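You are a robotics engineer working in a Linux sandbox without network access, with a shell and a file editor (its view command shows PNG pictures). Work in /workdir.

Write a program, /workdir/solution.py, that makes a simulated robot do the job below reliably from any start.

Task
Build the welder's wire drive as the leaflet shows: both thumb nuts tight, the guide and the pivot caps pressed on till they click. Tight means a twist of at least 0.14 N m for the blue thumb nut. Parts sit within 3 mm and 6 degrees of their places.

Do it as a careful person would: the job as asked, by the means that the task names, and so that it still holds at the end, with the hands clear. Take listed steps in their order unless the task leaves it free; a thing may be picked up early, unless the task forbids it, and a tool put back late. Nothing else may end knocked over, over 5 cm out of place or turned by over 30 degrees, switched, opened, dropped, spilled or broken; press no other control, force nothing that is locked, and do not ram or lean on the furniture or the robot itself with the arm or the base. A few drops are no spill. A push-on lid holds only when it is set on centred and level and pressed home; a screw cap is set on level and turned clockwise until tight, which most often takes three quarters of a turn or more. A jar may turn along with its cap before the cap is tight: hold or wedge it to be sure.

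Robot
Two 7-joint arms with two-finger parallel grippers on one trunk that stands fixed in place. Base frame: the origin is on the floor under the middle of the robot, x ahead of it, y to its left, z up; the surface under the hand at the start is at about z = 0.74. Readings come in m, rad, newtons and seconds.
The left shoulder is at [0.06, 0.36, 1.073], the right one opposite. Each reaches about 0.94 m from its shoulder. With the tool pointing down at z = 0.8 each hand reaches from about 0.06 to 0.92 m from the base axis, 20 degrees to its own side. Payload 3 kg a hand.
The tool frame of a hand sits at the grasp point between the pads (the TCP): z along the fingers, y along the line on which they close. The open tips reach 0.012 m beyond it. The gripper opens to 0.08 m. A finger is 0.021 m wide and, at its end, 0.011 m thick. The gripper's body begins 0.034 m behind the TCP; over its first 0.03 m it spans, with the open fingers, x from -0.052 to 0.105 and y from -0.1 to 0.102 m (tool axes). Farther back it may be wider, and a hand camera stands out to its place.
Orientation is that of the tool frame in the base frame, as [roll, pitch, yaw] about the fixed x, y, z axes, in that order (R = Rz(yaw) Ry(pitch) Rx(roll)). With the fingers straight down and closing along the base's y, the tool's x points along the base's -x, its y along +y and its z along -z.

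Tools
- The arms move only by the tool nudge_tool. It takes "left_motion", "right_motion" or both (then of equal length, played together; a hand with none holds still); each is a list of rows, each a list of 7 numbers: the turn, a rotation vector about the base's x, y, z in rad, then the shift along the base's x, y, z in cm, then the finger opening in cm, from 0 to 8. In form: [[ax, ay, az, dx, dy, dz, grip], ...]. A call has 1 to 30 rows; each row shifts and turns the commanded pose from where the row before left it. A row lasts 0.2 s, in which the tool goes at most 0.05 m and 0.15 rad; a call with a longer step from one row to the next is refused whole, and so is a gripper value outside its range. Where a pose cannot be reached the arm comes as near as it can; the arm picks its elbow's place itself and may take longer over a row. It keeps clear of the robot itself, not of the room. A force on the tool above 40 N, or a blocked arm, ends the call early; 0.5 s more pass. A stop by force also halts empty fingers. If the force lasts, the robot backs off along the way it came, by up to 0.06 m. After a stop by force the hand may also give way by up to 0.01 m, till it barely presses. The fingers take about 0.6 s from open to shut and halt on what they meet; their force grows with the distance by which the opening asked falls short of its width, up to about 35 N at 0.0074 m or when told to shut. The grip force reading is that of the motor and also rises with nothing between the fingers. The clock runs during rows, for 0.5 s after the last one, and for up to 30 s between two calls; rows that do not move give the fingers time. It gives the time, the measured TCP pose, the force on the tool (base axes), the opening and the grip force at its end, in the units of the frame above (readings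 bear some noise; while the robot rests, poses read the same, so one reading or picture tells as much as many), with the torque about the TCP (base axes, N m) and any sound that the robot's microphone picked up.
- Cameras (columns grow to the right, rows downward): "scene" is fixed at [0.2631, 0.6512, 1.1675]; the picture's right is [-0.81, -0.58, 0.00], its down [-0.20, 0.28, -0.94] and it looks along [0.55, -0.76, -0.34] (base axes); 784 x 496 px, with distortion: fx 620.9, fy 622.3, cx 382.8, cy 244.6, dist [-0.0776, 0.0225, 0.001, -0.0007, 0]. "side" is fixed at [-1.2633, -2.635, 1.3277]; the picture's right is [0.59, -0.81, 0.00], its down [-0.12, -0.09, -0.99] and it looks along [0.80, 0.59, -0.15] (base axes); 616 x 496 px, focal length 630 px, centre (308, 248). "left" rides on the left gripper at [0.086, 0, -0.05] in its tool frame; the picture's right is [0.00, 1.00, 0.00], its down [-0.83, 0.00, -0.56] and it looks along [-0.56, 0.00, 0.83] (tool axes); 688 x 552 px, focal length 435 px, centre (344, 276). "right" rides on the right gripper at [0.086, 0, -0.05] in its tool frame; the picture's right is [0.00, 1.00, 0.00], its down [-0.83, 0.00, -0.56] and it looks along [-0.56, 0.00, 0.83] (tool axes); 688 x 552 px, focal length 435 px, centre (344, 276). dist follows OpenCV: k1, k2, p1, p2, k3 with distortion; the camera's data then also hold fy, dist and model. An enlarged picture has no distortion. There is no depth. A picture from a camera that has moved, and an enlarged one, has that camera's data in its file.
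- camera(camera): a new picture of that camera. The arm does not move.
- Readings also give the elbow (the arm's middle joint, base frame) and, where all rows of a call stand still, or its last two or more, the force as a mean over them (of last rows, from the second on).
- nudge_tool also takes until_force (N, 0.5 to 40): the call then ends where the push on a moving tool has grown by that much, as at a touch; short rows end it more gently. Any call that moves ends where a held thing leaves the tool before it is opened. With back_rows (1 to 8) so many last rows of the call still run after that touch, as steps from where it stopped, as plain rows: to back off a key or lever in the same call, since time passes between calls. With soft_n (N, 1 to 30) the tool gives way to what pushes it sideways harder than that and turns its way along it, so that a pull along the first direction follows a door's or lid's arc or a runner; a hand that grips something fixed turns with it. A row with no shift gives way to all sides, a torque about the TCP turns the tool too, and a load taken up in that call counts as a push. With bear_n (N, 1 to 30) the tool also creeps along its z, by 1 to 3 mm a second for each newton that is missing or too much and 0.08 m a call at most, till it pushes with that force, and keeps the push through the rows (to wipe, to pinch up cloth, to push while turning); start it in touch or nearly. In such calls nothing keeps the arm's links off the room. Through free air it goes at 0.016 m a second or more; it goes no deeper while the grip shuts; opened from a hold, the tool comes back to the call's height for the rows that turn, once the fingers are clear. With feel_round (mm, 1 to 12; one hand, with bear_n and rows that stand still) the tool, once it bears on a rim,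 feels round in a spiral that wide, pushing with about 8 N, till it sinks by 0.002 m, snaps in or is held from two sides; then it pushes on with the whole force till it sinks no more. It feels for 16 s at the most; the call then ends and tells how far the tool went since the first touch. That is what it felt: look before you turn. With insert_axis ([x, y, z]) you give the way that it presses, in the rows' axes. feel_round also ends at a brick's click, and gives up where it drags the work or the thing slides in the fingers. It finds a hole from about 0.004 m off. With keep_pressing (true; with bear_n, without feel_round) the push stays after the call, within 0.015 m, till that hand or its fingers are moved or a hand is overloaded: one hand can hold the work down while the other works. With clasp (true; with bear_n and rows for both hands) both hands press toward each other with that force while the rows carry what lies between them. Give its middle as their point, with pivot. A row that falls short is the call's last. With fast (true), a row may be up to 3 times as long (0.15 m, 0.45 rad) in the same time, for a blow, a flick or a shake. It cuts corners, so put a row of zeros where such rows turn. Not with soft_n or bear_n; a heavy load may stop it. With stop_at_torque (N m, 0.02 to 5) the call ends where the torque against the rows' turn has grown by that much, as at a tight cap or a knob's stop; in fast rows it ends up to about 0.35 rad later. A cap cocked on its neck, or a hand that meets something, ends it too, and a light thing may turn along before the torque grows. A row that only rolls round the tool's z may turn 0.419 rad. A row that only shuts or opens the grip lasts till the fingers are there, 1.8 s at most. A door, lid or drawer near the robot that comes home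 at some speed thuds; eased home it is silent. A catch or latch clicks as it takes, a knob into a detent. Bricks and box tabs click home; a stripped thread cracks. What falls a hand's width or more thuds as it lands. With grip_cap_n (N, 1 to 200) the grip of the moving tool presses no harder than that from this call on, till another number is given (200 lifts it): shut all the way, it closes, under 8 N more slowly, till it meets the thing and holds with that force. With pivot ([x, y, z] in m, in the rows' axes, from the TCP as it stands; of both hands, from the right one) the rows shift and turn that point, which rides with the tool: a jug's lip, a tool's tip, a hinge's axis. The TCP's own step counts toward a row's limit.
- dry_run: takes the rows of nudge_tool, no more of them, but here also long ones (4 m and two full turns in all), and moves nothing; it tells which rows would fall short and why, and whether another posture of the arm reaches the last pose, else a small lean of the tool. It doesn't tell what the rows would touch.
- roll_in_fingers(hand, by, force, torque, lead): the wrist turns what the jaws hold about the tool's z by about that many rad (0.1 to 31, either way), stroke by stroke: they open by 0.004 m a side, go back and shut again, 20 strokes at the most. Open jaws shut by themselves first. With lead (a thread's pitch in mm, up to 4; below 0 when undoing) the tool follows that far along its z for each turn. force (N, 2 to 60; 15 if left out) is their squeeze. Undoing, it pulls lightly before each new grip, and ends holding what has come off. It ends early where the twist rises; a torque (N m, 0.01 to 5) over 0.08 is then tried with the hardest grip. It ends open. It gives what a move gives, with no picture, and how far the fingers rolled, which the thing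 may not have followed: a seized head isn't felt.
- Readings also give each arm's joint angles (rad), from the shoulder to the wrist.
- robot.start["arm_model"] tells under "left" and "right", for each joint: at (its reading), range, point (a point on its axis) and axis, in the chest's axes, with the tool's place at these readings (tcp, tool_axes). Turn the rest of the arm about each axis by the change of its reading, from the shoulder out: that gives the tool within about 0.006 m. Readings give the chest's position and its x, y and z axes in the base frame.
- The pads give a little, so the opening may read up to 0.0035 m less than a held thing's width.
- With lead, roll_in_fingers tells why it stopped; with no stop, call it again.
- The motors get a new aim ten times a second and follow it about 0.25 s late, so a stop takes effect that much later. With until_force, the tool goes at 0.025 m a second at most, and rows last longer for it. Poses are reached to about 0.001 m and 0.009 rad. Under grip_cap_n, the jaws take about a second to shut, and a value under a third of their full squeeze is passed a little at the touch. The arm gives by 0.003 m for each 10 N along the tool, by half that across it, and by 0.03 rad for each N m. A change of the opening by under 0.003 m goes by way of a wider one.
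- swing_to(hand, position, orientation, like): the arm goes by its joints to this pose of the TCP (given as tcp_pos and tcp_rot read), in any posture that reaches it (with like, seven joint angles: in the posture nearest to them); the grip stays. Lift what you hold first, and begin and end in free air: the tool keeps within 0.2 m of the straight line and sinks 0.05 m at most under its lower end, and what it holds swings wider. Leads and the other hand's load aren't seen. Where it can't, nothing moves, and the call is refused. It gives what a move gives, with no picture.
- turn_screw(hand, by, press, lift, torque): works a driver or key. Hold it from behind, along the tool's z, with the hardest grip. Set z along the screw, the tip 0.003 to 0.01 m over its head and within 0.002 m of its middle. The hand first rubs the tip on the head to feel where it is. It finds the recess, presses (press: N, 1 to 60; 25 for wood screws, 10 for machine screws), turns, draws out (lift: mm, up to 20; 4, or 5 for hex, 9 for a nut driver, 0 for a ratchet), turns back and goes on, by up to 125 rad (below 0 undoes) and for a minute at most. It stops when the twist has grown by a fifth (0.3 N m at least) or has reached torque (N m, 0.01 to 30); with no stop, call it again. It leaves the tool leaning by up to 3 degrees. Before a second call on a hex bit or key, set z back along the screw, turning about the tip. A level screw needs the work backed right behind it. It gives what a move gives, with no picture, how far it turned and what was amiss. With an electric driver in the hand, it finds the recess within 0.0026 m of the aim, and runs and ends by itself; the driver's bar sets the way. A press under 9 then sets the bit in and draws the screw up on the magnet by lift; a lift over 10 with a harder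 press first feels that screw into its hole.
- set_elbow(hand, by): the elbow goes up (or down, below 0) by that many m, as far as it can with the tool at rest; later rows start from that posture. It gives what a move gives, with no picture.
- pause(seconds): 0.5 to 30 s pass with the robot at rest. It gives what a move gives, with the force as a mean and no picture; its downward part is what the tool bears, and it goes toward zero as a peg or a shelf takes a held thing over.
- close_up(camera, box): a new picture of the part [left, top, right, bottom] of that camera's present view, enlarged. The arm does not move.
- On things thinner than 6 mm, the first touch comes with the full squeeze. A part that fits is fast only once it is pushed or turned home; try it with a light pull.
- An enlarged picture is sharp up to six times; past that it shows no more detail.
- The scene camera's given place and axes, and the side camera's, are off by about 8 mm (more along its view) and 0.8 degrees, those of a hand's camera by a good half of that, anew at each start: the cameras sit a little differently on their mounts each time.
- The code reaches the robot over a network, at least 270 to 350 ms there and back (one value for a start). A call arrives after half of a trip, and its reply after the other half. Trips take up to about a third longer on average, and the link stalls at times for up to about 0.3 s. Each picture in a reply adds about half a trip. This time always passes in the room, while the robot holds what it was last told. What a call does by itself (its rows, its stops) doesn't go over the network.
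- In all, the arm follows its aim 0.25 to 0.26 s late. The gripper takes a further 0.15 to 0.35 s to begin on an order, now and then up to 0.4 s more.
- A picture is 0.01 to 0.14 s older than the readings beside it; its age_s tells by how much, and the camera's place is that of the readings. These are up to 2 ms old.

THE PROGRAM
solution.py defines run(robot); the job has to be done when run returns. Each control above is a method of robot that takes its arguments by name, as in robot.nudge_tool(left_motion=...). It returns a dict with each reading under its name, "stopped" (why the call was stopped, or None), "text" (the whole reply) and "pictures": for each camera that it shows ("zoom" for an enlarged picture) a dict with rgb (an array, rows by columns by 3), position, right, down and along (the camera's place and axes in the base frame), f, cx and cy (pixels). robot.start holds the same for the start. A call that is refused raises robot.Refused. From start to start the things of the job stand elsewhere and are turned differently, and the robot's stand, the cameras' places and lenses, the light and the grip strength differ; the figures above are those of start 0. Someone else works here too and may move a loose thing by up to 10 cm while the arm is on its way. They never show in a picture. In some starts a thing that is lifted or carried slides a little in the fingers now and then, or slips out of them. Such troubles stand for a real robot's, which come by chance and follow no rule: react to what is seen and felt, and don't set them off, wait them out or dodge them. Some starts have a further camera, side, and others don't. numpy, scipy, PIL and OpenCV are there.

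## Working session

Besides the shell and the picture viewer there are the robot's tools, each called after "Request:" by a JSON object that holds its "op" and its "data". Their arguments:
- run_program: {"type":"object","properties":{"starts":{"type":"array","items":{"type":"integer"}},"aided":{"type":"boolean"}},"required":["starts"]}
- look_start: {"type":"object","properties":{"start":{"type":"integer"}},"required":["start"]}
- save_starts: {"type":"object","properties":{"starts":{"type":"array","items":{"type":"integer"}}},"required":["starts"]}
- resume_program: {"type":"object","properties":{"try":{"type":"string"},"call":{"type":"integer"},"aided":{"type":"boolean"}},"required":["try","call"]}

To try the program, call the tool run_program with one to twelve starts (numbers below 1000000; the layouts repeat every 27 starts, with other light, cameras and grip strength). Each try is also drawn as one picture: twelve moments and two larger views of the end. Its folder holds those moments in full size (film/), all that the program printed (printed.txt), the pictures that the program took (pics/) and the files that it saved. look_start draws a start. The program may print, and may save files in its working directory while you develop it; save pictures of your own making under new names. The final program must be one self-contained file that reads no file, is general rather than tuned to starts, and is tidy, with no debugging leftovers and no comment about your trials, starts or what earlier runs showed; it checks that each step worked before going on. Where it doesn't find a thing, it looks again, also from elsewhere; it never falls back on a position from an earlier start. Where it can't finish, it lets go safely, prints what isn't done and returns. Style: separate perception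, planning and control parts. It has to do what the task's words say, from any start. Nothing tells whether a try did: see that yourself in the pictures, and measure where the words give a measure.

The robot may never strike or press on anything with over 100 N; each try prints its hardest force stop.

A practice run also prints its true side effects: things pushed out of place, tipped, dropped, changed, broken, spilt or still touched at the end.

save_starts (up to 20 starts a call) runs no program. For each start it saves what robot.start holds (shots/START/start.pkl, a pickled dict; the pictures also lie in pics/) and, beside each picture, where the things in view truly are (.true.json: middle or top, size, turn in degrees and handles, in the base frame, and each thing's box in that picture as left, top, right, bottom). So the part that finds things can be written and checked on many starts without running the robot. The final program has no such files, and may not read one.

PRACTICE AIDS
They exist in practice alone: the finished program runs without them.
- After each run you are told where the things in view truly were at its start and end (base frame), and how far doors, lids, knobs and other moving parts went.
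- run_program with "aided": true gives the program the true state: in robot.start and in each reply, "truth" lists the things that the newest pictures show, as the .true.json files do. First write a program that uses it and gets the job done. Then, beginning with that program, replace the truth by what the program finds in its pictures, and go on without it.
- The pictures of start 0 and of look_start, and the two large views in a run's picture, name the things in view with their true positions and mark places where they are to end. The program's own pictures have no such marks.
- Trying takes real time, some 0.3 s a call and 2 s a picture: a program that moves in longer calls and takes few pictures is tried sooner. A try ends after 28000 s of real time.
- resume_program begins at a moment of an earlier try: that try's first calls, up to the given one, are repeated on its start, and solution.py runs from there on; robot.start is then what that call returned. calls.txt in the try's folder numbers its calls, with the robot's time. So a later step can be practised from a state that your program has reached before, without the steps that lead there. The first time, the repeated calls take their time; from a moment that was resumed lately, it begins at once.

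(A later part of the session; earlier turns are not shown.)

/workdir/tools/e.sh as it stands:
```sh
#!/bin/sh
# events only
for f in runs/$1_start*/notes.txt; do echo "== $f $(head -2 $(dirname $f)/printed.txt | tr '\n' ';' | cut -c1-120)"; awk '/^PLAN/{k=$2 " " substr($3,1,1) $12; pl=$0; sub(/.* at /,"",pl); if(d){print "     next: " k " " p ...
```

Request:
{"op": "run_program", "data": {"starts": [298,299,300,301,302,304,305,306,307,308,309,316]}}

```text
start 298: the program ran to its end; ended at 808 s after 359 calls; force stops 0; side effects: none; picture: runs/027_start298/film.png
truly, at the start (base frame, m): drive plate middle [0.646, 0.218, 0.787], turned 90.0 degrees; brass pinion middle [0.628, -0.066, 0.77], turned -90.0 degrees; black roll gear middle [0.619, 0.033, 0.768], turned 163.0 degrees; silver feed roll middle [0.628, -0.151, 0.766], turned -90.0 degrees; red pressure arm middle [0.809, 0.015, 0.773], turned -90.0 degrees; black roll gear middle [0.712, 0.024, 0.768], turned -90.0 degrees; silver feed roll middle [0.698, -0.151, 0.766], turned -90.0 degrees; red pressure arm middle [0.81, -0.095, 0.773], turned -90.0 degrees; blue thumb nut middle [0.702, -0.033, 0.77], turned 115.0 degrees; yellow pivot cap middle [0.673, -0.097, 0.767], turned -15.0 degrees; blue thumb nut middle [0.761, -0.16, 0.77], turned -118.0 degrees; yellow pivot cap middle [0.752, -0.117, 0.767], turned 38.0 degrees; white wire guide middle [0.617, -0.021, 0.774], turned -78.0 degrees; drive parts board middle [0.718, -0.061, 0.75], turned -90.0 degrees
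truly, at the end (base frame, m): drive plate middle [0.646, 0.219, 0.787], turned 90.0 degrees; brass pinion middle [0.706, 0.219, 0.796], turned -95.0 degrees; black roll gear middle [0.682, 0.249, 0.794], turned 171.0 degrees; silver feed roll middle [0.682, 0.189, 0.808], turned -90.0 degrees; red pressure arm middle [0.65, 0.269, 0.815], turned -91.0 degrees; black roll gear middle [0.683, 0.188, 0.794], turned -77.0 degrees; silver feed roll middle [0.682, 0.249, 0.808], turned -89.0 degrees; red pressure arm middle [0.651, 0.168, 0.815], turned 90.0 degrees; blue thumb nut middle [0.683, 0.189, 0.824], turned 17.0 degrees; yellow pivot cap middle [0.651, 0.144, 0.833], turned -13.0 degrees; blue thumb nut middle [0.682, 0.249, 0.824], turned -7.0 degrees; yellow pivot cap middle [0.65, 0.294, 0.833], turned 37.0 degrees; white wire guide middle [0.664, 0.219, 0.806], turned -90.0 degrees

start 299: the program ran to its end; ended at 956 s after 428 calls; force stops 0; side effects: none; picture: runs/027_start299/film.png
truly, at the start (base frame, m): drive plate middle [0.749, 0.213, 0.787], turned -36.0 degrees; brass pinion middle [0.632, -0.141, 0.77], turned -110.0 degrees; black roll gear middle [0.667, -0.057, 0.768], turned -110.0 degrees; silver feed roll middle [0.603, -0.221, 0.766], turned -110.0 degrees; red pressure arm middle [0.83, -0.126, 0.773], turned -110.0 degrees; black roll gear middle [0.749, -0.116, 0.768], turned 107.0 degrees; silver feed roll middle [0.671, -0.253, 0.766], turned 138.0 degrees; red pressure arm middle [0.793, -0.229, 0.773], turned -110.0 degrees; blue thumb nut middle [0.688, -0.161, 0.77], turned -110.0 degrees; yellow pivot cap middle [0.74, -0.229, 0.767], turned -110.0 degrees; blue thumb nut middle [0.743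, -0.18, 0.77], turned -110.0 degrees; yellow pivot cap middle [0.68, -0.112, 0.767], turned -2.0 degrees; white wire guide middle [0.786, -0.291, 0.774], turned 126.0 degrees; drive parts board middle [0.718, -0.166, 0.75], turned -110.0 degrees
truly, at the end (base frame, m): drive plate middle [0.748, 0.213, 0.787], turned -36.0 degrees; brass pinion middle [0.713, 0.163, 0.796], turned -104.0 degrees; black roll gear middle [0.702, 0.2, 0.794], turned -110.0 degrees; silver feed roll middle [0.751, 0.165, 0.808], turned -109.0 degrees; red pressure arm middle [0.787, 0.179, 0.815], turned 143.0 degrees; black roll gear middle [0.751, 0.165, 0.794], turned 104.0 degrees; silver feed roll middle [0.702, 0.201, 0.808], turned 137.0 degrees; red pressure arm middle [0.704, 0.239, 0.815], turned -35.0 degrees; blue thumb nut middle [0.751, 0.165, 0.824], turned -122.0 degrees; yellow pivot cap middle [0.806, 0.165, 0.833], turned -111.0 degrees; blue thumb nut middle [0.702, 0.2, 0.824], turned -76.0 degrees; yellow pivot cap middle [0.684, 0.253, 0.833], turned -2.0 degrees; white wire guide middle [0.737, 0.198, 0.806], turned 144.0 degrees; drive parts board middle [0.718, -0.166, 0.75], turned -110.0 degrees

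start 300: the program ran to its end; ended at 846 s after 391 calls; force stops 0; side effects: none; picture: runs/027_start300/film.png
truly, at the start (base frame, m): drive plate middle [0.68, 0.245, 0.787], turned -46.0 degrees; brass pinion middle [0.652, -0.091, 0.77], turned -85.0 degrees; black roll gear middle [0.639, -0.029, 0.768], turned -176.0 degrees; silver feed roll middle [0.659, -0.175, 0.766], turned -85.0 degrees; red pressure arm middle [0.842, 0.025, 0.773], turned 107.0 degrees; black roll gear middle [0.728, 0.007, 0.768], turned -85.0 degrees; silver feed roll middle [0.765, -0.183, 0.766], turned 24.0 degrees; red pressure arm middle [0.839, -0.099, 0.773], turned 108.0 degrees; blue thumb nut middle [0.711, -0.085, 0.77], turned -85.0 degrees; yellow pivot cap middle [0.787, -0.125, 0.767], turned -85.0 degrees; blue thumb nut middle [0.769, -0.08, 0.77], turned -85.0 degrees; yellow pivot cap middle [0.833, -0.176, 0.767], turned 42.0 degrees; white wire guide middle [0.781, 0.04, 0.774], turned -47.0 degrees; drive parts board middle [0.741, -0.077, 0.75], turned -85.0 degrees
truly, at the end (base frame, m): drive plate middle [0.68, 0.245, 0.787], turned -46.0 degrees; brass pinion middle [0.636, 0.203, 0.796], turned -85.0 degrees; black roll gear middle [0.674, 0.198, 0.794], turned -174.0 degrees; silver feed roll middle [0.633, 0.241, 0.808], turned -85.0 degrees; red pressure arm middle [0.712, 0.205, 0.815], turned 134.0 degrees; black roll gear middle [0.633, 0.241, 0.794], turned -79.0 degrees; silver feed roll middle [0.674, 0.198, 0.808], turned 21.0 degrees; red pressure arm middle [0.641, 0.279, 0.815], turned -46.0 degrees; blue thumb nut middle [0.633, 0.241, 0.824], turned -166.0 degrees; yellow pivot cap middle [0.625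, 0.296, 0.833], turned -84.0 degrees; blue thumb nut middle [0.674, 0.198, 0.824], turned -155.0 degrees; yellow pivot cap middle [0.729, 0.188, 0.833], turned 41.0 degrees; white wire guide middle [0.667, 0.232, 0.806], turned -46.0 degrees

start 301: the program ran to its end; ended at 824 s after 386 calls; force stops 0; side effects: none; picture: runs/027_start301/film.png
truly, at the start (base frame, m): drive plate middle [0.688, 0.294, 0.787], turned -170.0 degrees; brass pinion middle [0.673, -0.015, 0.77], turned 150.0 degrees; black roll gear middle [0.686, 0.042, 0.768], turned -104.0 degrees; silver feed roll middle [0.639, -0.127, 0.766], turned -104.0 degrees; red pressure arm middle [0.855, -0.01, 0.773], turned -104.0 degrees; black roll gear middle [0.764, 0.022, 0.768], turned -104.0 degrees; silver feed roll middle [0.759, -0.146, 0.766], turned -8.0 degrees; red pressure arm middle [0.829, -0.116, 0.773], turned -104.0 degrees; blue thumb nut middle [0.718, -0.059, 0.77], turned -104.0 degrees; yellow pivot cap middle [0.823, -0.198, 0.767], turned 172.0 degrees; blue thumb nut middle [0.696, -0.095, 0.77], turned -15.0 degrees; yellow pivot cap middle [0.756, -0.031, 0.767], turned 159.0 degrees; white wire guide middle [0.804, -0.029, 0.774], turned -104.0 degrees; drive parts board middle [0.748, -0.061, 0.75], turned -104.0 degrees
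truly, at the end (base frame, m): drive plate middle [0.687, 0.294, 0.787], turned -170.0 degrees; brass pinion middle [0.677, 0.354, 0.796], turned 151.0 degrees; black roll gear middle [0.652, 0.325, 0.794], turned -114.0 degrees; silver feed roll middle [0.711, 0.335, 0.808], turned -104.0 degrees; red pressure arm middle [0.637, 0.289, 0.815], turned 8.0 degrees; black roll gear middle [0.711, 0.335, 0.794], turned -121.0 degrees; silver feed roll middle [0.652, 0.325, 0.808], turned -7.0 degrees; red pressure arm middle [0.737, 0.307, 0.815], turned -170.0 degrees; blue thumb nut middle [0.711, 0.336, 0.824], turned -179.0 degrees; yellow pivot cap middle [0.613, 0.286, 0.833], turned -175.0 degrees; blue thumb nut middle [0.652, 0.325, 0.824], turned -81.0 degrees; yellow pivot cap middle [0.761, 0.311, 0.833], turned 161.0 degrees; white wire guide middle [0.684, 0.312, 0.806], turned -170.0 degrees

start 302: the program ran to its end; ended at 854 s after 383 calls; force stops 0; side effects: none; picture: runs/027_start302/film.png
truly, at the start (base frame, m): drive plate middle [0.709, 0.244, 0.787], turned -88.0 degrees; brass pinion middle [0.649, -0.067, 0.77], turned 103.0 degrees; black roll gear middle [0.706, 0.039, 0.768], turned -119.0 degrees; silver feed roll middle [0.618, -0.112, 0.766], turned -119.0 degrees; red pressure arm middle [0.857, -0.054, 0.773], turned -119.0 degrees; black roll gear middle [0.776, 0.001, 0.768], turned -119.0 degrees; silver feed roll middle [0.679, -0.146, 0.766], turned -119.0 degrees; red pressure arm middle [0.804, -0.15, 0.773], turned -119.0 degrees; blue thumb nut middle [0.683, -0.015, 0.77], turned -70.0 degrees; yellow pivot cap middle [0.752, -0.142, 0.767], turned -119.0 degrees; blue thumb nut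 middle [0.712, -0.108, 0.77], turned -141.0 degrees; yellow pivot cap middle [0.716, -0.061, 0.767], turned 48.0 degrees; white wire guide middle [0.835, -0.003, 0.774], turned 2.0 degrees; drive parts board middle [0.74, -0.076, 0.75], turned -119.0 degrees
truly, at the end (base frame, m): drive plate middle [0.708, 0.244, 0.787], turned -88.0 degrees; brass pinion middle [0.647, 0.241, 0.796], turned 103.0 degrees; black roll gear middle [0.67, 0.272, 0.794], turned -119.0 degrees; silver feed roll middle [0.67, 0.272, 0.808], turned -118.0 degrees; red pressure arm middle [0.705, 0.193, 0.815], turned 93.0 degrees; black roll gear middle [0.672, 0.212, 0.794], turned -119.0 degrees; silver feed roll middle [0.672, 0.212, 0.808], turned -119.0 degrees; red pressure arm middle [0.701, 0.295, 0.815], turned -86.0 degrees; blue thumb nut middle [0.67, 0.272, 0.824], turned -154.0 degrees; yellow pivot cap middle [0.706, 0.169, 0.833], turned -123.0 degrees; blue thumb nut middle [0.672, 0.212, 0.824], turned -163.0 degrees; yellow pivot cap middle [0.7, 0.319, 0.833], turned 48.0 degrees; white wire guide middle [0.69, 0.243, 0.806], turned -87.0 degrees

start 304: the program ran to its end; ended at 900 s after 404 calls; force stops 0; side effects: none; picture: runs/027_start304/film.png
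truly, at the start (base frame, m): drive plate middle [0.759, 0.238, 0.787], turned 63.0 degrees; brass pinion middle [0.647, -0.113, 0.77], turned 151.0 degrees; black roll gear middle [0.669, -0.046, 0.768], turned -105.0 degrees; silver feed roll middle [0.604, -0.229, 0.766], turned 5.0 degrees; red pressure arm middle [0.837, -0.101, 0.773], turned -105.0 degrees; black roll gear middle [0.746, -0.067, 0.768], turned -105.0 degrees; silver feed roll middle [0.686, -0.232, 0.766], turned -105.0 degrees; red pressure arm middle [0.809, -0.207, 0.773], turned -105.0 degrees; blue thumb nut middle [0.706, -0.13, 0.77], turned 40.0 degrees; yellow pivot cap middle [0.74, -0.177, 0.767], turned 28.0 degrees; blue thumb nut middle [0.767, -0.132, 0.77], turned 126.0 degrees; yellow pivot cap middle [0.732, -0.266, 0.767], turned 123.0 degrees; white wire guide middle [0.667, -0.176, 0.774], turned -29.0 degrees; drive parts board middle [0.729, -0.15, 0.75], turned -105.0 degrees
truly, at the end (base frame, m): drive plate middle [0.758, 0.238, 0.787], turned 63.0 degrees; brass pinion middle [0.813, 0.21, 0.796], turned 160.0 degrees; black roll gear middle [0.778, 0.194, 0.794], turned -113.0 degrees; silver feed roll middle [0.778, 0.195, 0.808], turned 7.0 degrees; red pressure arm middle [0.787, 0.281, 0.815], turned -115.0 degrees; black roll gear middle [0.805, 0.248, 0.794], turned -61.0 degrees; silver feed roll middle [0.805, 0.248, 0.808], turned -105.0 degrees; red pressure arm middle [0.739, 0.19, 0.815], turned 63.0 degrees; blue thumb nut middle [0.778, 0.194, 0.824], turned -31.0 degrees; yellow pivot cap middle [0.729, 0.169, 0.833], turned 28.0 degrees; blue thumb nut middle [0.805, 0.248, 0.824], turned 24.0 degrees; yellow pivot cap middle [0.797,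 0.303, 0.833], turned 123.0 degrees; white wire guide middle [0.775, 0.23, 0.806], turned 63.0 degrees; drive parts board middle [0.729, -0.15, 0.75], turned -105.0 degrees

start 305: the program ran to its end; ended at 884 s after 388 calls; force stops 0; side effects: none; picture: runs/027_start305/film.png
truly, at the start (base frame, m): drive plate middle [0.771, 0.165, 0.787], turned -139.0 degrees; brass pinion middle [0.632, -0.127, 0.77], turned -102.0 degrees; black roll gear middle [0.656, -0.04, 0.768], turned -102.0 degrees; silver feed roll middle [0.614, -0.21, 0.766], turned -102.0 degrees; red pressure arm middle [0.739, -0.029, 0.773], turned 167.0 degrees; black roll gear middle [0.717, -0.087, 0.768], turned 105.0 degrees; silver feed roll middle [0.682, -0.225, 0.766], turned -102.0 degrees; red pressure arm middle [0.828, -0.153, 0.773], turned -90.0 degrees; blue thumb nut middle [0.691, -0.139, 0.77], turned -102.0 degrees; yellow pivot cap middle [0.751, -0.201, 0.767], turned -102.0 degrees; blue thumb nut middle [0.796, -0.237, 0.77], turned -89.0 degrees; yellow pivot cap middle [0.74, -0.248, 0.767], turned -102.0 degrees; white wire guide middle [0.841, -0.078, 0.774], turned -132.0 degrees; drive parts board middle [0.721, -0.141, 0.75], turned -102.0 degrees
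truly, at the end (base frame, m): drive plate middle [0.771, 0.165, 0.787], turned -139.0 degrees; brass pinion middle [0.731, 0.211, 0.796], turned -103.0 degrees; black roll gear middle [0.77, 0.213, 0.794], turned -91.0 degrees; silver feed roll middle [0.77, 0.213, 0.808], turned -22.0 degrees; red pressure arm middle [0.807, 0.202, 0.815], turned -138.0 degrees; black roll gear middle [0.725, 0.173, 0.794], turned 125.0 degrees; silver feed roll middle [0.725, 0.174, 0.808], turned -103.0 degrees; red pressure arm middle [0.73, 0.135, 0.815], turned 41.0 degrees; blue thumb nut middle [0.77, 0.213, 0.824], turned -138.0 degrees; yellow pivot cap middle [0.711, 0.12, 0.833], turned -98.0 degrees; blue thumb nut middle [0.724, 0.174, 0.824], turned 18.0 degrees; yellow pivot cap middle [0.825, 0.218, 0.833], turned -104.0 degrees; white wire guide middle [0.759, 0.179, 0.806], turned -139.0 degrees; drive parts board middle [0.721, -0.141, 0.75], turned -102.0 degrees

start 306: the program ran to its end; ended at 806 s after 348 calls; force stops 0; side effects: none; picture: runs/027_start306/film.png
truly, at the start (base frame, m): drive plate middle [0.654, 0.286, 0.787], turned -78.0 degrees; brass pinion middle [0.608, 0.005, 0.77], turned -53.0 degrees; black roll gear middle [0.6, 0.092, 0.768], turned -102.0 degrees; silver feed roll middle [0.624, -0.095, 0.766], turned -87.0 degrees; red pressure arm middle [0.797, 0.081, 0.773], turned -87.0 degrees; black roll gear middle [0.699, 0.084, 0.768], turned -87.0 degrees; silver feed roll middle [0.684, -0.101, 0.766], turned 10.0 degrees; red pressure arm middle [0.799, -0.067, 0.773], turned 96.0 degrees; blue thumb nut middle [0.694, 0.024, 0.77], turned 10.0 degrees; yellow pivot cap middle [0.724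, -0.036, 0.767], turned -170.0 degrees; blue thumb nut middle [0.782, 0.005, 0.77], turned -38.0 degrees; yellow pivot cap middle [0.757, -0.098, 0.767], turned -87.0 degrees; white wire guide middle [0.735, 0.035, 0.774], turned -63.0 degrees; drive parts board middle [0.709, -0.001, 0.75], turned -87.0 degrees
truly, at the end (base frame, m): drive plate middle [0.654, 0.286, 0.787], turned -78.0 degrees; brass pinion middle [0.594, 0.274, 0.796], turned -41.0 degrees; black roll gear middle [0.624, 0.249, 0.794], turned -96.0 degrees; silver feed roll middle [0.611, 0.308, 0.808], turned -92.0 degrees; red pressure arm middle [0.66, 0.235, 0.815], turned 102.0 degrees; black roll gear middle [0.611, 0.308, 0.794], turned -81.0 degrees; silver feed roll middle [0.624, 0.249, 0.808], turned 10.0 degrees; red pressure arm middle [0.639, 0.335, 0.815], turned -78.0 degrees; blue thumb nut middle [0.611, 0.308, 0.824], turned -75.0 degrees; yellow pivot cap middle [0.634, 0.359, 0.833], turned -170.0 degrees; blue thumb nut middle [0.624, 0.249, 0.824], turned -70.0 degrees; yellow pivot cap middle [0.665, 0.212, 0.833], turned -86.0 degrees; white wire guide middle [0.636, 0.283, 0.806], turned -78.0 degrees

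start 307: the program ran to its end; ended at 877 s after 394 calls; force stops 0; side effects: none; picture: runs/027_start307/film.png
truly, at the start (base frame, m): drive plate middle [0.772, 0.313, 0.787], turned -151.0 degrees; brass pinion middle [0.667, -0.096, 0.77], turned 153.0 degrees; black roll gear middle [0.653, 0.01, 0.768], turned -77.0 degrees; silver feed roll middle [0.688, -0.161, 0.766], turned -77.0 degrees; red pressure arm middle [0.828, 0.042, 0.773], turned -77.0 degrees; black roll gear middle [0.731, 0.028, 0.768], turned -77.0 degrees; silver feed roll middle [0.805, -0.149, 0.766], turned 129.0 degrees; red pressure arm middle [0.853, -0.065, 0.773], turned -77.0 degrees; blue thumb nut middle [0.789, -0.081, 0.77], turned -168.0 degrees; yellow pivot cap middle [0.781, 0.058, 0.767], turned -43.0 degrees; blue thumb nut middle [0.783, -0.025, 0.77], turned -69.0 degrees; yellow pivot cap middle [0.876, -0.129, 0.767], turned 34.0 degrees; white wire guide middle [0.735, -0.101, 0.774], turned -5.0 degrees; drive parts board middle [0.755, -0.053, 0.75], turned -77.0 degrees
truly, at the end (base frame, m): drive plate middle [0.771, 0.313, 0.787], turned -151.0 degrees; brass pinion middle [0.741, 0.367, 0.796], turned 153.0 degrees; black roll gear middle [0.727, 0.331, 0.794], turned -66.0 degrees; silver feed roll middle [0.727, 0.331, 0.808], turned -77.0 degrees; red pressure arm middle [0.813, 0.342, 0.815], turned -150.0 degrees; black roll gear middle [0.779, 0.36, 0.794], turned -69.0 degrees; silver feed roll middle [0.779, 0.36, 0.808], turned 128.0 degrees; red pressure arm middle [0.724, 0.293, 0.815], turned 29.0 degrees; blue thumb nut middle [0.779, 0.36, 0.824], turned 130.0 degrees; yellow pivot cap middle [0.834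, 0.354, 0.833], turned -42.0 degrees; blue thumb nut middle [0.727, 0.331, 0.824], turned -132.0 degrees; yellow pivot cap middle [0.703, 0.281, 0.833], turned 34.0 degrees; white wire guide middle [0.762, 0.329, 0.806], turned 29.0 degrees

start 308: the program ran to its end; ended at 758 s after 350 calls; force stops 0; side effects: none; picture: runs/027_start308/film.png
truly, at the start (base frame, m): drive plate middle [0.668, 0.254, 0.787], turned -94.0 degrees; brass pinion middle [0.617, -0.09, 0.77], turned 34.0 degrees; black roll gear middle [0.639, 0.024, 0.768], turned -94.0 degrees; silver feed roll middle [0.64, -0.165, 0.766], turned 43.0 degrees; red pressure arm middle [0.821, 0.021, 0.773], turned 77.0 degrees; black roll gear middle [0.715, 0.033, 0.768], turned -121.0 degrees; silver feed roll middle [0.69, -0.107, 0.766], turned 55.0 degrees; red pressure arm middle [0.807, -0.107, 0.773], turned -94.0 degrees; blue thumb nut middle [0.701, -0.048, 0.77], turned -93.0 degrees; yellow pivot cap middle [0.819, -0.175, 0.767], turned -162.0 degrees; blue thumb nut middle [0.745, -0.073, 0.77], turned -94.0 degrees; yellow pivot cap middle [0.772, -0.012, 0.767], turned -6.0 degrees; white wire guide middle [0.651, -0.043, 0.774], turned 23.0 degrees; drive parts board middle [0.718, -0.066, 0.75], turned -94.0 degrees
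truly, at the end (base frame, m): drive plate middle [0.668, 0.254, 0.787], turned -94.0 degrees; brass pinion middle [0.608, 0.258, 0.796], turned 26.0 degrees; black roll gear middle [0.629, 0.226, 0.794], turned -92.0 degrees; silver feed roll middle [0.629, 0.226, 0.808], turned 43.0 degrees; red pressure arm middle [0.66, 0.203, 0.815], turned 85.0 degrees; black roll gear middle [0.634, 0.286, 0.794], turned -110.0 degrees; silver feed roll middle [0.633, 0.286, 0.808], turned 54.0 degrees; red pressure arm middle [0.667, 0.305, 0.815], turned -93.0 degrees; blue thumb nut middle [0.633, 0.286, 0.824], turned -174.0 degrees; yellow pivot cap middle [0.658, 0.179, 0.833], turned -161.0 degrees; blue thumb nut middle [0.629, 0.226, 0.824], turned -167.0 degrees; yellow pivot cap middle [0.669, 0.329, 0.833], turned -7.0 degrees; white wire guide middle [0.65, 0.255, 0.806], turned 86.0 degrees

start 309: the program ran to its end; ended at 723 s after 330 calls; force stops 1, the hardest at 40 N; side effects: none; picture: runs/027_start309/film.png
truly, at the start (base frame, m): drive plate middle [0.682, 0.294, 0.787], turned -28.0 degrees; brass pinion middle [0.621, -0.033, 0.77], turned -104.0 degrees; black roll gear middle [0.641, 0.061, 0.768], turned 32.0 degrees; silver feed roll middle [0.61, -0.129, 0.766], turned -47.0 degrees; red pressure arm middle [0.817, 0.003, 0.773], turned -104.0 degrees; black roll gear middle [0.725, 0.035, 0.768], turned -104.0 degrees; silver feed roll middle [0.669, -0.132, 0.766], turned -104.0 degrees; red pressure arm middle [0.791, -0.104, 0.773], turned -104.0 degrees; blue thumb nut middle [0.699, -0.022, 0.77], turned 108.0 degrees; yellow pivot cap middle [0.738, -0.109, 0.767], turned -104.0 degrees; blue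 thumb nut middle [0.76, -0.168, 0.77], turned 78.0 degrees; yellow pivot cap middle [0.761, -0.055, 0.767], turned -136.0 degrees; white wire guide middle [0.689, -0.079, 0.774], turned -143.0 degrees; drive parts board middle [0.71, -0.049, 0.75], turned -104.0 degrees
truly, at the end (base frame, m): drive plate middle [0.682, 0.294, 0.787], turned -29.0 degrees; brass pinion middle [0.653, 0.24, 0.796], turned -101.0 degrees; black roll gear middle [0.69, 0.247, 0.794], turned 32.0 degrees; silver feed roll middle [0.638, 0.276, 0.808], turned -47.0 degrees; red pressure arm middle [0.724, 0.265, 0.815], turned 150.0 degrees; black roll gear middle [0.638, 0.276, 0.794], turned -102.0 degrees; silver feed roll middle [0.69, 0.247, 0.808], turned -103.0 degrees; red pressure arm middle [0.634, 0.314, 0.815], turned -29.0 degrees; blue thumb nut middle [0.637, 0.275, 0.824], turned 20.0 degrees; yellow pivot cap middle [0.745, 0.253, 0.833], turned -104.0 degrees; blue thumb nut middle [0.69, 0.247, 0.824], turned 64.0 degrees; yellow pivot cap middle [0.613, 0.325, 0.833], turned -144.0 degrees; white wire guide middle [0.673, 0.277, 0.806], turned 152.0 degrees

start 316: the program ran to its end; ended at 735 s after 333 calls; force stops 0; side effects: none; picture: runs/027_start316/film.png
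truly, at the start (base frame, m): drive plate middle [0.671, 0.436, 0.787], turned 32.0 degrees; brass pinion middle [0.629, 0.003, 0.77], turned -7.0 degrees; black roll gear middle [0.666, 0.082, 0.768], turned -100.0 degrees; silver feed roll middle [0.637, -0.058, 0.766], turned -8.0 degrees; red pressure arm middle [0.838, 0.041, 0.773], turned -100.0 degrees; black roll gear middle [0.722, 0.041, 0.768], turned 170.0 degrees; silver feed roll middle [0.698, -0.102, 0.766], turned -100.0 degrees; red pressure arm middle [0.816, -0.072, 0.773], turned 63.0 degrees; blue thumb nut middle [0.704, -0.016, 0.77], turned -100.0 degrees; yellow pivot cap middle [0.789, 0.053, 0.767], turned -24.0 degrees; blue thumb nut middle [0.738, 0.094, 0.77], turned -152.0 degrees; yellow pivot cap middle [0.737, -0.135, 0.767], turned 27.0 degrees; white wire guide middle [0.731, -0.06, 0.774], turned 47.0 degrees; drive parts board middle [0.734, -0.017, 0.75], turned -100.0 degrees
truly, at the end (base frame, m): drive plate middle [0.671, 0.436, 0.787], turned 32.0 degrees; brass pinion middle [0.703, 0.385, 0.796], turned -12.0 degrees; black roll gear middle [0.716, 0.421, 0.794], turned -104.0 degrees; silver feed roll middle [0.665, 0.389, 0.808], turned -12.0 degrees; red pressure arm middle [0.716, 0.459, 0.815], turned -148.0 degrees; black roll gear middle [0.665, 0.389, 0.794], turned 171.0 degrees; silver feed roll middle [0.716, 0.421, 0.808], turned -90.0 degrees; red pressure arm middle [0.63, 0.405, 0.815], turned 32.0 degrees; blue thumb nut middle [0.716, 0.421, 0.824], turned -176.0 degrees; yellow pivot cap middle [0.61, 0.392, 0.833], turned -17.0 degrees; blue thumb nut middle [0.665, 0.389, 0.824], turned 125.0 degrees; yellow pivot cap middle [0.737, 0.472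, 0.833], turned 24.0 degrees; white wire guide middle [0.68, 0.421, 0.806], turned 32.0 degrees
```

```bash
cd /workdir && sh tools/e.sh 027 | head -120 && wc -l src/*.py
```

```text
== runs/027_start298/notes.txt 
== runs/027_start299/notes.txt 
 nut r0: SETBACK the blue thumb nut isn't where it was line 407
 next: nut r0 [ 742. -179. 784.] to [ 618. -167. 760.] 
== runs/027_start300/notes.txt 
 roll l0: SETBACK the silver feed roll isn't where it was line 317
 next: roll l0 [679. -39. 774.] to [675. 199. 802.] 
== runs/027_start301/notes.txt 
 DROP pinion l0 [674. -16. 785.] to [676. 354. 787.] stop p[714.7 93.8 798.1] line 204
 next: pinion l0 [684. 17. 785.] to [676. 354. 787.] 
 DROP arm r16 [835. -96. 787.] to [688. -98. 761.] stop p[686. -98.4 798.1] line 576
 next: arm l12 [718. -99. 786.] to [759. 311. 803.] 
== runs/027_start302/notes.txt 
 gear l4: SETBACK the black roll gear isn't where it was line 170
 next: gear r4 [799. -59. 775.] to [722. 34. 759.] 
== runs/027_start304/notes.txt 
== runs/027_start305/notes.txt 
 roll r0: SETBACK the silver feed roll isn't where it was line 322
 next: roll l0 [ 623. -185. 774.] to [724. 174. 802.] 
== runs/027_start306/notes.txt 
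 pinion l0: SETBACK the brass pinion isn't where it was line 196
 next: pinion l0 [688. -51. 784.] to [596. 275. 786.] 
== runs/027_start307/notes.txt 
== runs/027_start308/notes.txt 
== runs/027_start309/notes.txt 
== runs/027_start316/notes.txt 
  407 src/a_model.py
  510 src/b_perception.py
  303 src/c_plan.py
  166 src/d_control.py
  541 src/e_job.py
 1927 total
```

```bash
cd /workdir && cat src/a_model.py
```

```text
"""Builds the welder's wire drive with a two-armed robot.

The file has five parts: the model (sizes of the robot and of the parts), perception,
planning, control, and the job that ties them together. Lengths are in metres.
"""
import re
from contextlib import suppress
from dataclasses import dataclass, field, replace
from functools import cache
from itertools import chain, combinations, permutations, product

import cv2
import numpy as np
from scipy.ndimage import gaussian_filter1d, map_coordinates, maximum_filter1d
from scipy.optimize import least_squares
from scipy.spatial.transform import Rotation

# ======================================================================================
# Model
# ======================================================================================

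MM = 0.001
DEG = np.pi / 180
UP, LEVEL = np.array([0.0, 0.0, 1.0]), np.array([1.0, 1.0, 0.0])


def millimetres(*rows):
    return tuple(tuple(value * MM for value in row) for row in rows)


# The robot. Tool axes: z along the fingers, y along the closing line, x toward the camera.
SHOULDER = {"left": np.array([0.06, 0.36, 1.073]), "right": np.array([0.06, -0.36, 1.073])}
YAW_RANGE = {"left": (-3.648, 2.077), "right": (-2.077, 3.648)}  # from the arm's bearing
ARM_LENGTH, WRIST_OFFSET, WRIST_TO_TCP = 0.719, 0.088, 0.207
TOOL_DOWN = np.diag([-1.0, 1.0, -1.0])
CAMERA_AT = np.array([0.086, 0.0, -0.0504])
CAMERA_ALONG = np.array([-0.5623, 0.0, 0.827])
TIP = 12 * MM
FINGER_HALF_WIDTH = 10.5 * MM
FINGER_PROFILE = millimetres((12, 11), (2, 14), (-8, 17), (-20, 22), (-30, 27))  # (z, thickness)
BODY_PROFILES = (  # half the width along y, and corners (x, z): housing, box behind it, camera, wrist
    (102 * MM, millimetres((-33, -105), (-20, -34), (20, -34), (33, -105))),
    (16 * MM, millimetres((-55, -87), (-55, -46), (-20, -46))),
    (16 * MM, millimetres((30, -90), (74, -65), (98, -48), (114, -72))),
    (45 * MM, millimetres((-46, -140), (-46, -100), (-30, -100))))
FULL_OPEN = 80 * MM
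JAW_PLAY = 4.5 * MM
TURN_STEP, ROLL_STEP = 0.135, 0.3  # per row: any turn, and a turn about the fingers

TABLE_Z = 0.74
BOARD_HEIGHT, BOARD_HALF = 20 * MM, 125 * MM
PLATE_HEIGHT, PLATE_HALF = 46 * MM, np.array([102, 66]) * MM

# The plate's frame: origin in the middle of its top face, x along its length, y to the motor.
SCREWS = np.array([[-90, -54, 1], [90, -54, 1], [90, 54, 1], [-90, 54, 1]]) * MM
SCREW_RADIUS = 3.5 * MM
THREAD_PITCH = 1 * MM


def rot_z(angle):
    c, s = np.cos(angle), np.sin(angle)
    return np.array([[c, -s, 0.0], [s, c, 0.0], [0.0, 0.0, 1.0]])


def rot_y(angle):
    c, s = np.cos(angle), np.sin(angle)
    return np.array([[c, 0.0, s], [0.0, 1.0, 0.0], [-s, 0.0, c]])


def wrap(angle, period=2 * np.pi):
    return (angle + period / 2) % period - period / 2


def norm(vector):
    return np.linalg.norm(vector, axis=-1)


def grid_round(centre, radius, step):
    ticks = np.arange(-radius, radius + step, step)
    offsets = np.stack(np.meshgrid(ticks, ticks, [0.0]), axis=-1).reshape(-1, 3)
    return centre + offsets[norm(offsets) <= radius]


@dataclass
class Pose:
    """Place and turn about the vertical of a thing that stands upright."""
    pos: np.ndarray
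    yaw: float = 0.0

    def place(self, local):
        return self.pos + np.asarray(local) @ rot_z(self.yaw).T

    def local(self, points):
        return (np.asarray(points) - self.pos) @ rot_z(self.yaw)

    def raised(self, height):
        return replace(self, pos=self.pos + height * UP)


@dataclass
class ToolPose(Pose):
    """Pose of a hand. At yaw 0 its camera is on the robot's side; a positive lean
    swings the fingertips away from the camera, about the closing line."""
    lean: float = 0.0

    @property
    def axes(self):
        return rot_z(self.yaw) @ rot_y(-self.lean) @ TOOL_DOWN

    def shifted(self, shift):
        return replace(self, pos=self.pos + shift)

    def at_least(self, z):
        return self.raised(max(0.0, z - self.pos[2]))

    def blend(self, other, share):
        return ToolPose(self.pos + share * (other.pos - self.pos),
                        self.yaw + share * (other.yaw - self.yaw),
                        self.lean + share * (other.lean - self.lean))


@dataclass(frozen=True)
class Grip:
    """A way to hold a part: the jaws' width, the height of the fingertips over its foot,
    the middle between the pads on its x axis (and `aside` of it), and the closing line's angle to
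    its y axis (None: any). Jaws on `flat` faces square the part up, so they may come down `askew`."""
    width: float
    tips: float
    offset: float = 0.0
    angle: float | None = None
    flat: bool = False
    askew: float = 0.0
    aside: float = 0.0

    @property
    def middle(self):
        return np.array([self.offset, self.aside, 0.0])

    @property
    def opening(self):
        span = (self.width + 2 * FINGER_HALF_WIDTH * abs(np.sin(self.askew))) / np.cos(self.askew)
        return min(span + 2 * JAW_PLAY, FULL_OPEN)


@dataclass(frozen=True, eq=False)
class Fall:
    """How a part of some kind lies when it has fallen over: its axes and its foot in a level
    frame whose x axis points to the side that has to go up, by `turn_up`, to tip it back."""
    kind: "Kind"
    axes: np.ndarray
    foot: np.ndarray
    turn_up: float


@dataclass(frozen=True, eq=False)
class Kind:
    """A kind of part. Its frame has the origin at the foot of its bore. `bulk` lists upright
    cylinders (x, y, radius, top) that cover it; `period` is the turn after which it looks
    the same (0: it is round). Each way of lying after a `fall` counts as a kind of its own."""
    name: str
    height: float
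    bulk: tuple
    grips: tuple
    period: float = 0.0
    fall: Fall | None = None

    @property
    def standing(self):
        return self.fall.kind if self.fall else self

    @property
    def middle(self):
        """Its middle, on its foot."""
        x, y, radius, _ = np.array(self.bulk).T
        return np.array([(x - radius).min() + (x + radius).max(), (y - radius).min() + (y + radius).max(), 0]) / 2

    @property
    def radius(self):
        bulk = np.array(self.bulk)
        return (norm(bulk[:, :2] - self.middle[:2]) + bulk[:, 2]).max()


GEAR = Kind("black roll gear", 16 * MM, millimetres((0, 0, 24, 10), (0, 0, 10, 16)),
            (Grip(47.5 * MM, 2.5 * MM), Grip(20 * MM, 11.5 * MM)))
PINION = Kind("brass pinion", 21 * MM, millimetres((0, 0, 18, 10), (0, 0, 9, 21)), (Grip(18 * MM, 12.5 * MM),))
GUIDE = Kind("white wire guide", 28 * MM, millimetres((0, 0, 10.5, 28)),
             (Grip(15 * MM, 16 * MM, 0, 0.0, True), Grip(12 * MM, 21.5 * MM, 0, 90 * DEG, True)), np.pi)
ROLL = Kind("silver feed roll", 12 * MM, millimetres((0, 0, 18, 12)), (Grip(36 * MM, 2 * MM), Grip(36 * MM, 7 * MM)))
NUT = Kind("blue thumb nut", 20 * MM, millimetres((0, 0, 13, 20)), (Grip(26 * MM, 12 * MM),))
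ARM = Kind("red pressure arm", 24 * MM,
           millimetres((0, 0, 10, 24), (15, 0, 9, 24), (25, 0, 9, 24), (35, 0, 9, 24), (45, 0, 8, 26), (45, 0, 13, 12)),
           (Grip(20 * MM, 12 * MM, 0, 0.0), Grip(63 * MM, 13.5 * MM, 21.5 * MM, 90 * DEG),
            *(Grip(15 * MM, 13.5 * MM, 33 * MM, 0.0, True, askew * DEG) for askew in (0, -15, 15, -30, 30))), 2 * np.pi)
CAP = Kind("yellow pivot cap", 14 * MM, millimetres((0, 0, 9, 14)), (Grip(18 * MM, 5 * MM), Grip(18 * MM, 9 * MM)))
SNAPPING = (GUIDE, CAP)
FASTENED = (*SNAPPING, NUT)


def fallen_kind(kind, turns, foot, turn_up, *grips):
    """From the turns about z, y and x and the turn back in degrees, and the foot's place in mm."""
    fall = Fall(kind, Rotation.from_euler("zyx", turns, degrees=True).as_matrix(), np.array(foot) * MM, turn_up * DEG)
    balls = [(fall.foot + fall.axes @ [x, y, z], radius) for x, y, radius, top in kind.bulk
             for z in (min(radius, top / 2), max(top - radius, top / 2))]
    bulk = tuple((x, y, radius, z + radius) for (x, y, z), radius in balls)
    return Kind(f"fallen {kind.name}", max(row[3] for row in bulk), bulk, grips, 2 * np.pi, fall)


END_TO_END = Grip(30 * MM, 3 * MM, 0.0, 90 * DEG, True)
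GUIDES_ON_TUBE = (fallen_kind(GUIDE, (0, 73.5, 0), (-13.4, 0, 5.2), 66, Grip(15 * MM, 4 * MM, 11 * MM, 0.0, True), END_TO_END),
                  fallen_kind(GUIDE, (0, 112, 0), (-13, 0, 15.6), 40, Grip(15 * MM, 3 * MM, 8 * MM, 0.0, True), END_TO_END))
GUIDE_ON_SIDE = fallen_kind(GUIDE, (90, 90, 0), (-14, 0, 7.5), 76, Grip(12 * MM, 2 * MM, 18 * MM, 0.0, True), END_TO_END)
ARMS_ON_SIDE = tuple(fallen_kind(ARM, (90 * sign, tilt, slope * sign), (x, -21.5 * sign, z), turn_up,
                                 Grip(63 * MM, 2 * MM, (x + 26.5) * MM, 0.0),
                                 Grip(span * MM, 6 * MM, (x + 11.5) * MM, 90 * DEG, True, aside=-21.5 * sign * MM))
                     for sign in (-1, 1)
                     for tilt, slope, x, z, turn_up, span in ((90, 3.8, -18, 10, 66, 25), (112, -2.5, -19.5, 18.4, 35, 28)))


def propped_disc(kind, tilt):
    """A wheel that lies with one side up on something. It falls flat when it is set down anew."""
    radius, thickness = np.array(kind.bulk[0][2:]) / MM
    sin, cos = np.sin(tilt * DEG), np.cos(tilt * DEG)
    width, tips = 2 * radius * MM, max(3, radius * sin + thickness / 2 * cos - 9) * MM
    grips = [Grip(width, tips, offset * MM, 0.0) for offset in (3, 8, 12)] + [Grip(width, 3 * MM)] * (tilt < 30)
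    return fallen_kind(kind, (0, tilt, 0), (-thickness / 2 * sin, 0, radius * sin), 0, *grips)


PROPPED = tuple(propped_disc(kind, tilt) for kind in (GEAR, PINION, ROLL) for tilt in range(17, 60, 10))
FALLEN = (*GUIDES_ON_TUBE, GUIDE_ON_SIDE, *ARMS_ON_SIDE, *PROPPED)
SHAFT_GRIP = Grip(10 * MM, 9 * MM)


@dataclass(frozen=True)
class Seat:
    """Where a part belongs in the plate's frame, and the height of the pin that it goes on."""
    kind: Kind
    x: float
    y: float
    z: float
    pin_top: float
    yaw: float = 0.0

    @property
    def pin_length(self):
        return self.pin_top - self.z

    def on(self, plate):
        return Pose(plate.place([self.x, self.y, self.z]), plate.yaw + self.yaw)

    def __str__(self):
        return f"{self.kind.name} at ({self.x / MM:.0f}, {self.y / MM:.0f}) mm on the plate"


def seat_of(kind, x, y, z, pin_top, yaw=0.0):
    return Seat(kind, x * MM, y * MM, z * MM, pin_top * MM, yaw * DEG)


SEATED, ENGAGED = 2.5 * MM, 4 * MM  # the most height over a seat, the least depth on a pin

# The leaflet's steps, in their order. An arm is aimed midway between its roll and its stop pin.
SEATS = (
    seat_of(GEAR, -30, -8, 0, 34), seat_of(GEAR, 30, -8, 0, 34),
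    seat_of(PINION, 0, -32, 0, 18),
    seat_of(GUIDE, 0, 11, 6, 15),
    seat_of(ROLL, -30, -8, 16, 34), seat_of(ROLL, 30, -8, 16, 34),
    seat_of(NUT, -30, -8, 28, 34), seat_of(NUT, 30, -8, 28, 34),
    seat_of(ARM, -75, 24.5, 16, 49, 0.8), seat_of(ARM, 75, 24.5, 16, 49, 179.2),
    seat_of(CAP, -75, 24.5, 40, 49), seat_of(CAP, 75, 24.5, 40, 49),
)

# What stands on the bare plate, and the plate itself with its motor, as (x, y, radius, top).
PLATE_PINS = millimetres((-30, -8, 5, 34), (30, -8, 5, 34), (0, -32, 4, 18), (-75, 24.5, 4, 49), (75, 24.5, 4, 49),
                         (-50, 36.5, 3, 38), (50, 36.5, 3, 38))
PLATE_BOSSES = millimetres((-75, 24.5, 10, 16), (75, 24.5, 10, 16))
PLATE_BULK = PLATE_PINS + PLATE_BOSSES + millimetres(
    (0, 11, 8, 15), (40, 80, 24, -4), (40, 102, 26, -4),
    *((sign * x, *rest) for sign in (-1, 1) for x, *rest in ((94, 4, 4.5, 28), (94, 12, 4.5, 28), (89, 8, 2.5, 24.5))),
    *((x, y, 24, 0) for x in np.linspace(-85, 85, 7) for y in np.linspace(-48, 48, 4)))
BOARD_BULK = millimetres((0, 0, 120, 0), *((x, y, radius, 0) for half, count, radius in ((117.5, 20, 9), (100, 7, 22))
                                           for x, y in product(np.linspace(-half, half, count), repeat=2)
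                                           if max(abs(x), abs(y)) == half))


def placed_bulk(bulk, pose):
    """Cylinders of a thing as rows of (x, y, top, radius) in the base frame."""
    bulk = np.array(bulk)
    return np.column_stack([pose.place(bulk[:, [0, 1, 3]]), bulk[:, 2]])


def gap_between(one, other):
    """The least level gap between two sets of placed cylinders."""
    return (norm(one[:, None, :2] - other[:, :2]) - one[:, None, 3] - other[:, 3]).min(initial=1.0)


@dataclass(eq=False)
class Part:
    kind: Kind
    pose: Pose

    @property
    def bulk(self):
        return placed_bulk(self.kind.bulk, self.pose)

    def is_at(self, other):
        return self.kind is other.kind and norm(self.pose.pos[:2] - other.pose.pos[:2]) < 10 * MM


@dataclass
class Hold:
    """How a part sits in a hand: its pose in the hand's level frame, and the hand's pose when it took it."""
    kind: Kind
    grip: Grip
    within: Pose
    taken_at: ToolPose

    @classmethod
    def of(cls, part, grip, tool):
        """The hold that comes about when the jaws close on a standing part and centre it."""
        middle = tool.local(part.pose.place(grip.middle)) * [1, 0, 1]
        yaw = part.pose.yaw - tool.yaw
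        if grip.flat:
            yaw -= wrap(yaw + grip.angle, np.pi)
        return cls(part.kind, grip, Pose(middle - rot_z(yaw) @ grip.middle, yaw), tool)

    def part_at(self, tool):
        return Pose(tool.place(self.within.pos), tool.yaw + self.within.yaw)

    def tool_at(self, pose, yaw):
        """The hand's pose that brings the part there, at a yaw near this one."""
        if self.kind.period:
            yaw += wrap(pose.yaw - self.within.yaw - yaw, self.kind.period)
        return ToolPose(pose.pos - rot_z(yaw) @ self.within.pos, yaw, self.taken_at.lean)


@dataclass
class Bench:
    """What is known of the things on the table."""
    plate: Pose
    board: Pose | None = None
    loose: list = field(default_factory=list)
    fitted: list = field(default_factory=list)
    failed_picks: list = field(default_factory=list)

    @property
    def table_z(self):
        return self.plate.pos[2] - PLATE_HEIGHT

    @property
    def far_edge(self):
        return self.corners()[:, 0].max()

    def corners(self):
        signs = np.array([[1, 1, 0], [1, -1, 0], [-1, -1, 0], [-1, 1, 0]])
        return np.concatenate([self.plate.place(signs * np.r_[PLATE_HALF, 0]), self.board.place(signs * BOARD_HALF)])

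    def spots(self, step, margin):
        """Places on the board, on the plate and on the table between them."""
        hull = cv2.convexHull(np.float32(self.corners()[:, :2]))
        spots = grid_round(self.corners().mean(axis=0), 0.3, step)
        return self.on_surface(spots[[cv2.pointPolygonTest(hull, (x, y), True) > margin for x, y, _ in spots]])

    def to_board_edge(self, points):
        return np.abs(BOARD_HALF - np.abs(self.board.local(points)[..., :2]).max(axis=-1))

    def on_surface(self, points):
        """The points, set down on the plate, the board or the table."""
        on_plate = (np.abs(self.plate.local(points)[..., :2]) < PLATE_HALF).all(axis=-1)
        on_board = (np.abs(self.board.local(points)[..., :2]) < BOARD_HALF).all(axis=-1)
        z = np.select([on_plate, on_board], [self.plate.pos[2], self.board.pos[2]], self.table_z)
        return np.concatenate([points[..., :2], z[..., None]], axis=-1)

    def obstacles(self, but=None):
        fitted = [placed_bulk(seat.kind.bulk, seat.on(self.plate)) for seat in self.fitted]
        loose = [part.bulk for part in self.loose if part is not but]
        return np.concatenate([placed_bulk(PLATE_BULK, self.plate), placed_bulk(BOARD_BULK, self.board), *fitted, *loose])

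    def failures_at(self, pose):
        """How often a hand has failed to take a part in about this pose."""
        return sum(norm(pose.pos - other.pos) < 10 * MM and abs(wrap(pose.yaw - other.yaw, np.pi)) < 25 * DEG
                   for other in self.failed_picks)

    def is_on_pin(self, part):
        return part.pose.pos[2] > self.plate.pos[2] + 3 * MM

    def knows(self, part):
        return any(part.is_at(known) for known in self.loose)

    def enter(self, part, unseen):
        """Lists a part. If none of its kind is missing, it takes the place of the nearest unseen one."""
        kind = part.kind.standing
        if self.knows(part):
            return
        stale = [known for known in unseen if known.kind.standing is kind and known in self.loose]
        if stale and kind not in self.missing():
            self.loose.remove(min(stale, key=lambda known: norm(known.pose.pos - part.pose.pos)))
        if kind in self.missing():
            self.loose.append(part)

    def unfitted(self):
        return [seat.kind for seat in SEATS if seat not in self.fitted]

    def missing(self):
        """The kinds of the parts that are neither fitted nor known to be somewhere."""
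        kinds = self.unfitted()
        for part in self.loose:
            kinds.remove(part.kind.standing)
        return kinds
```

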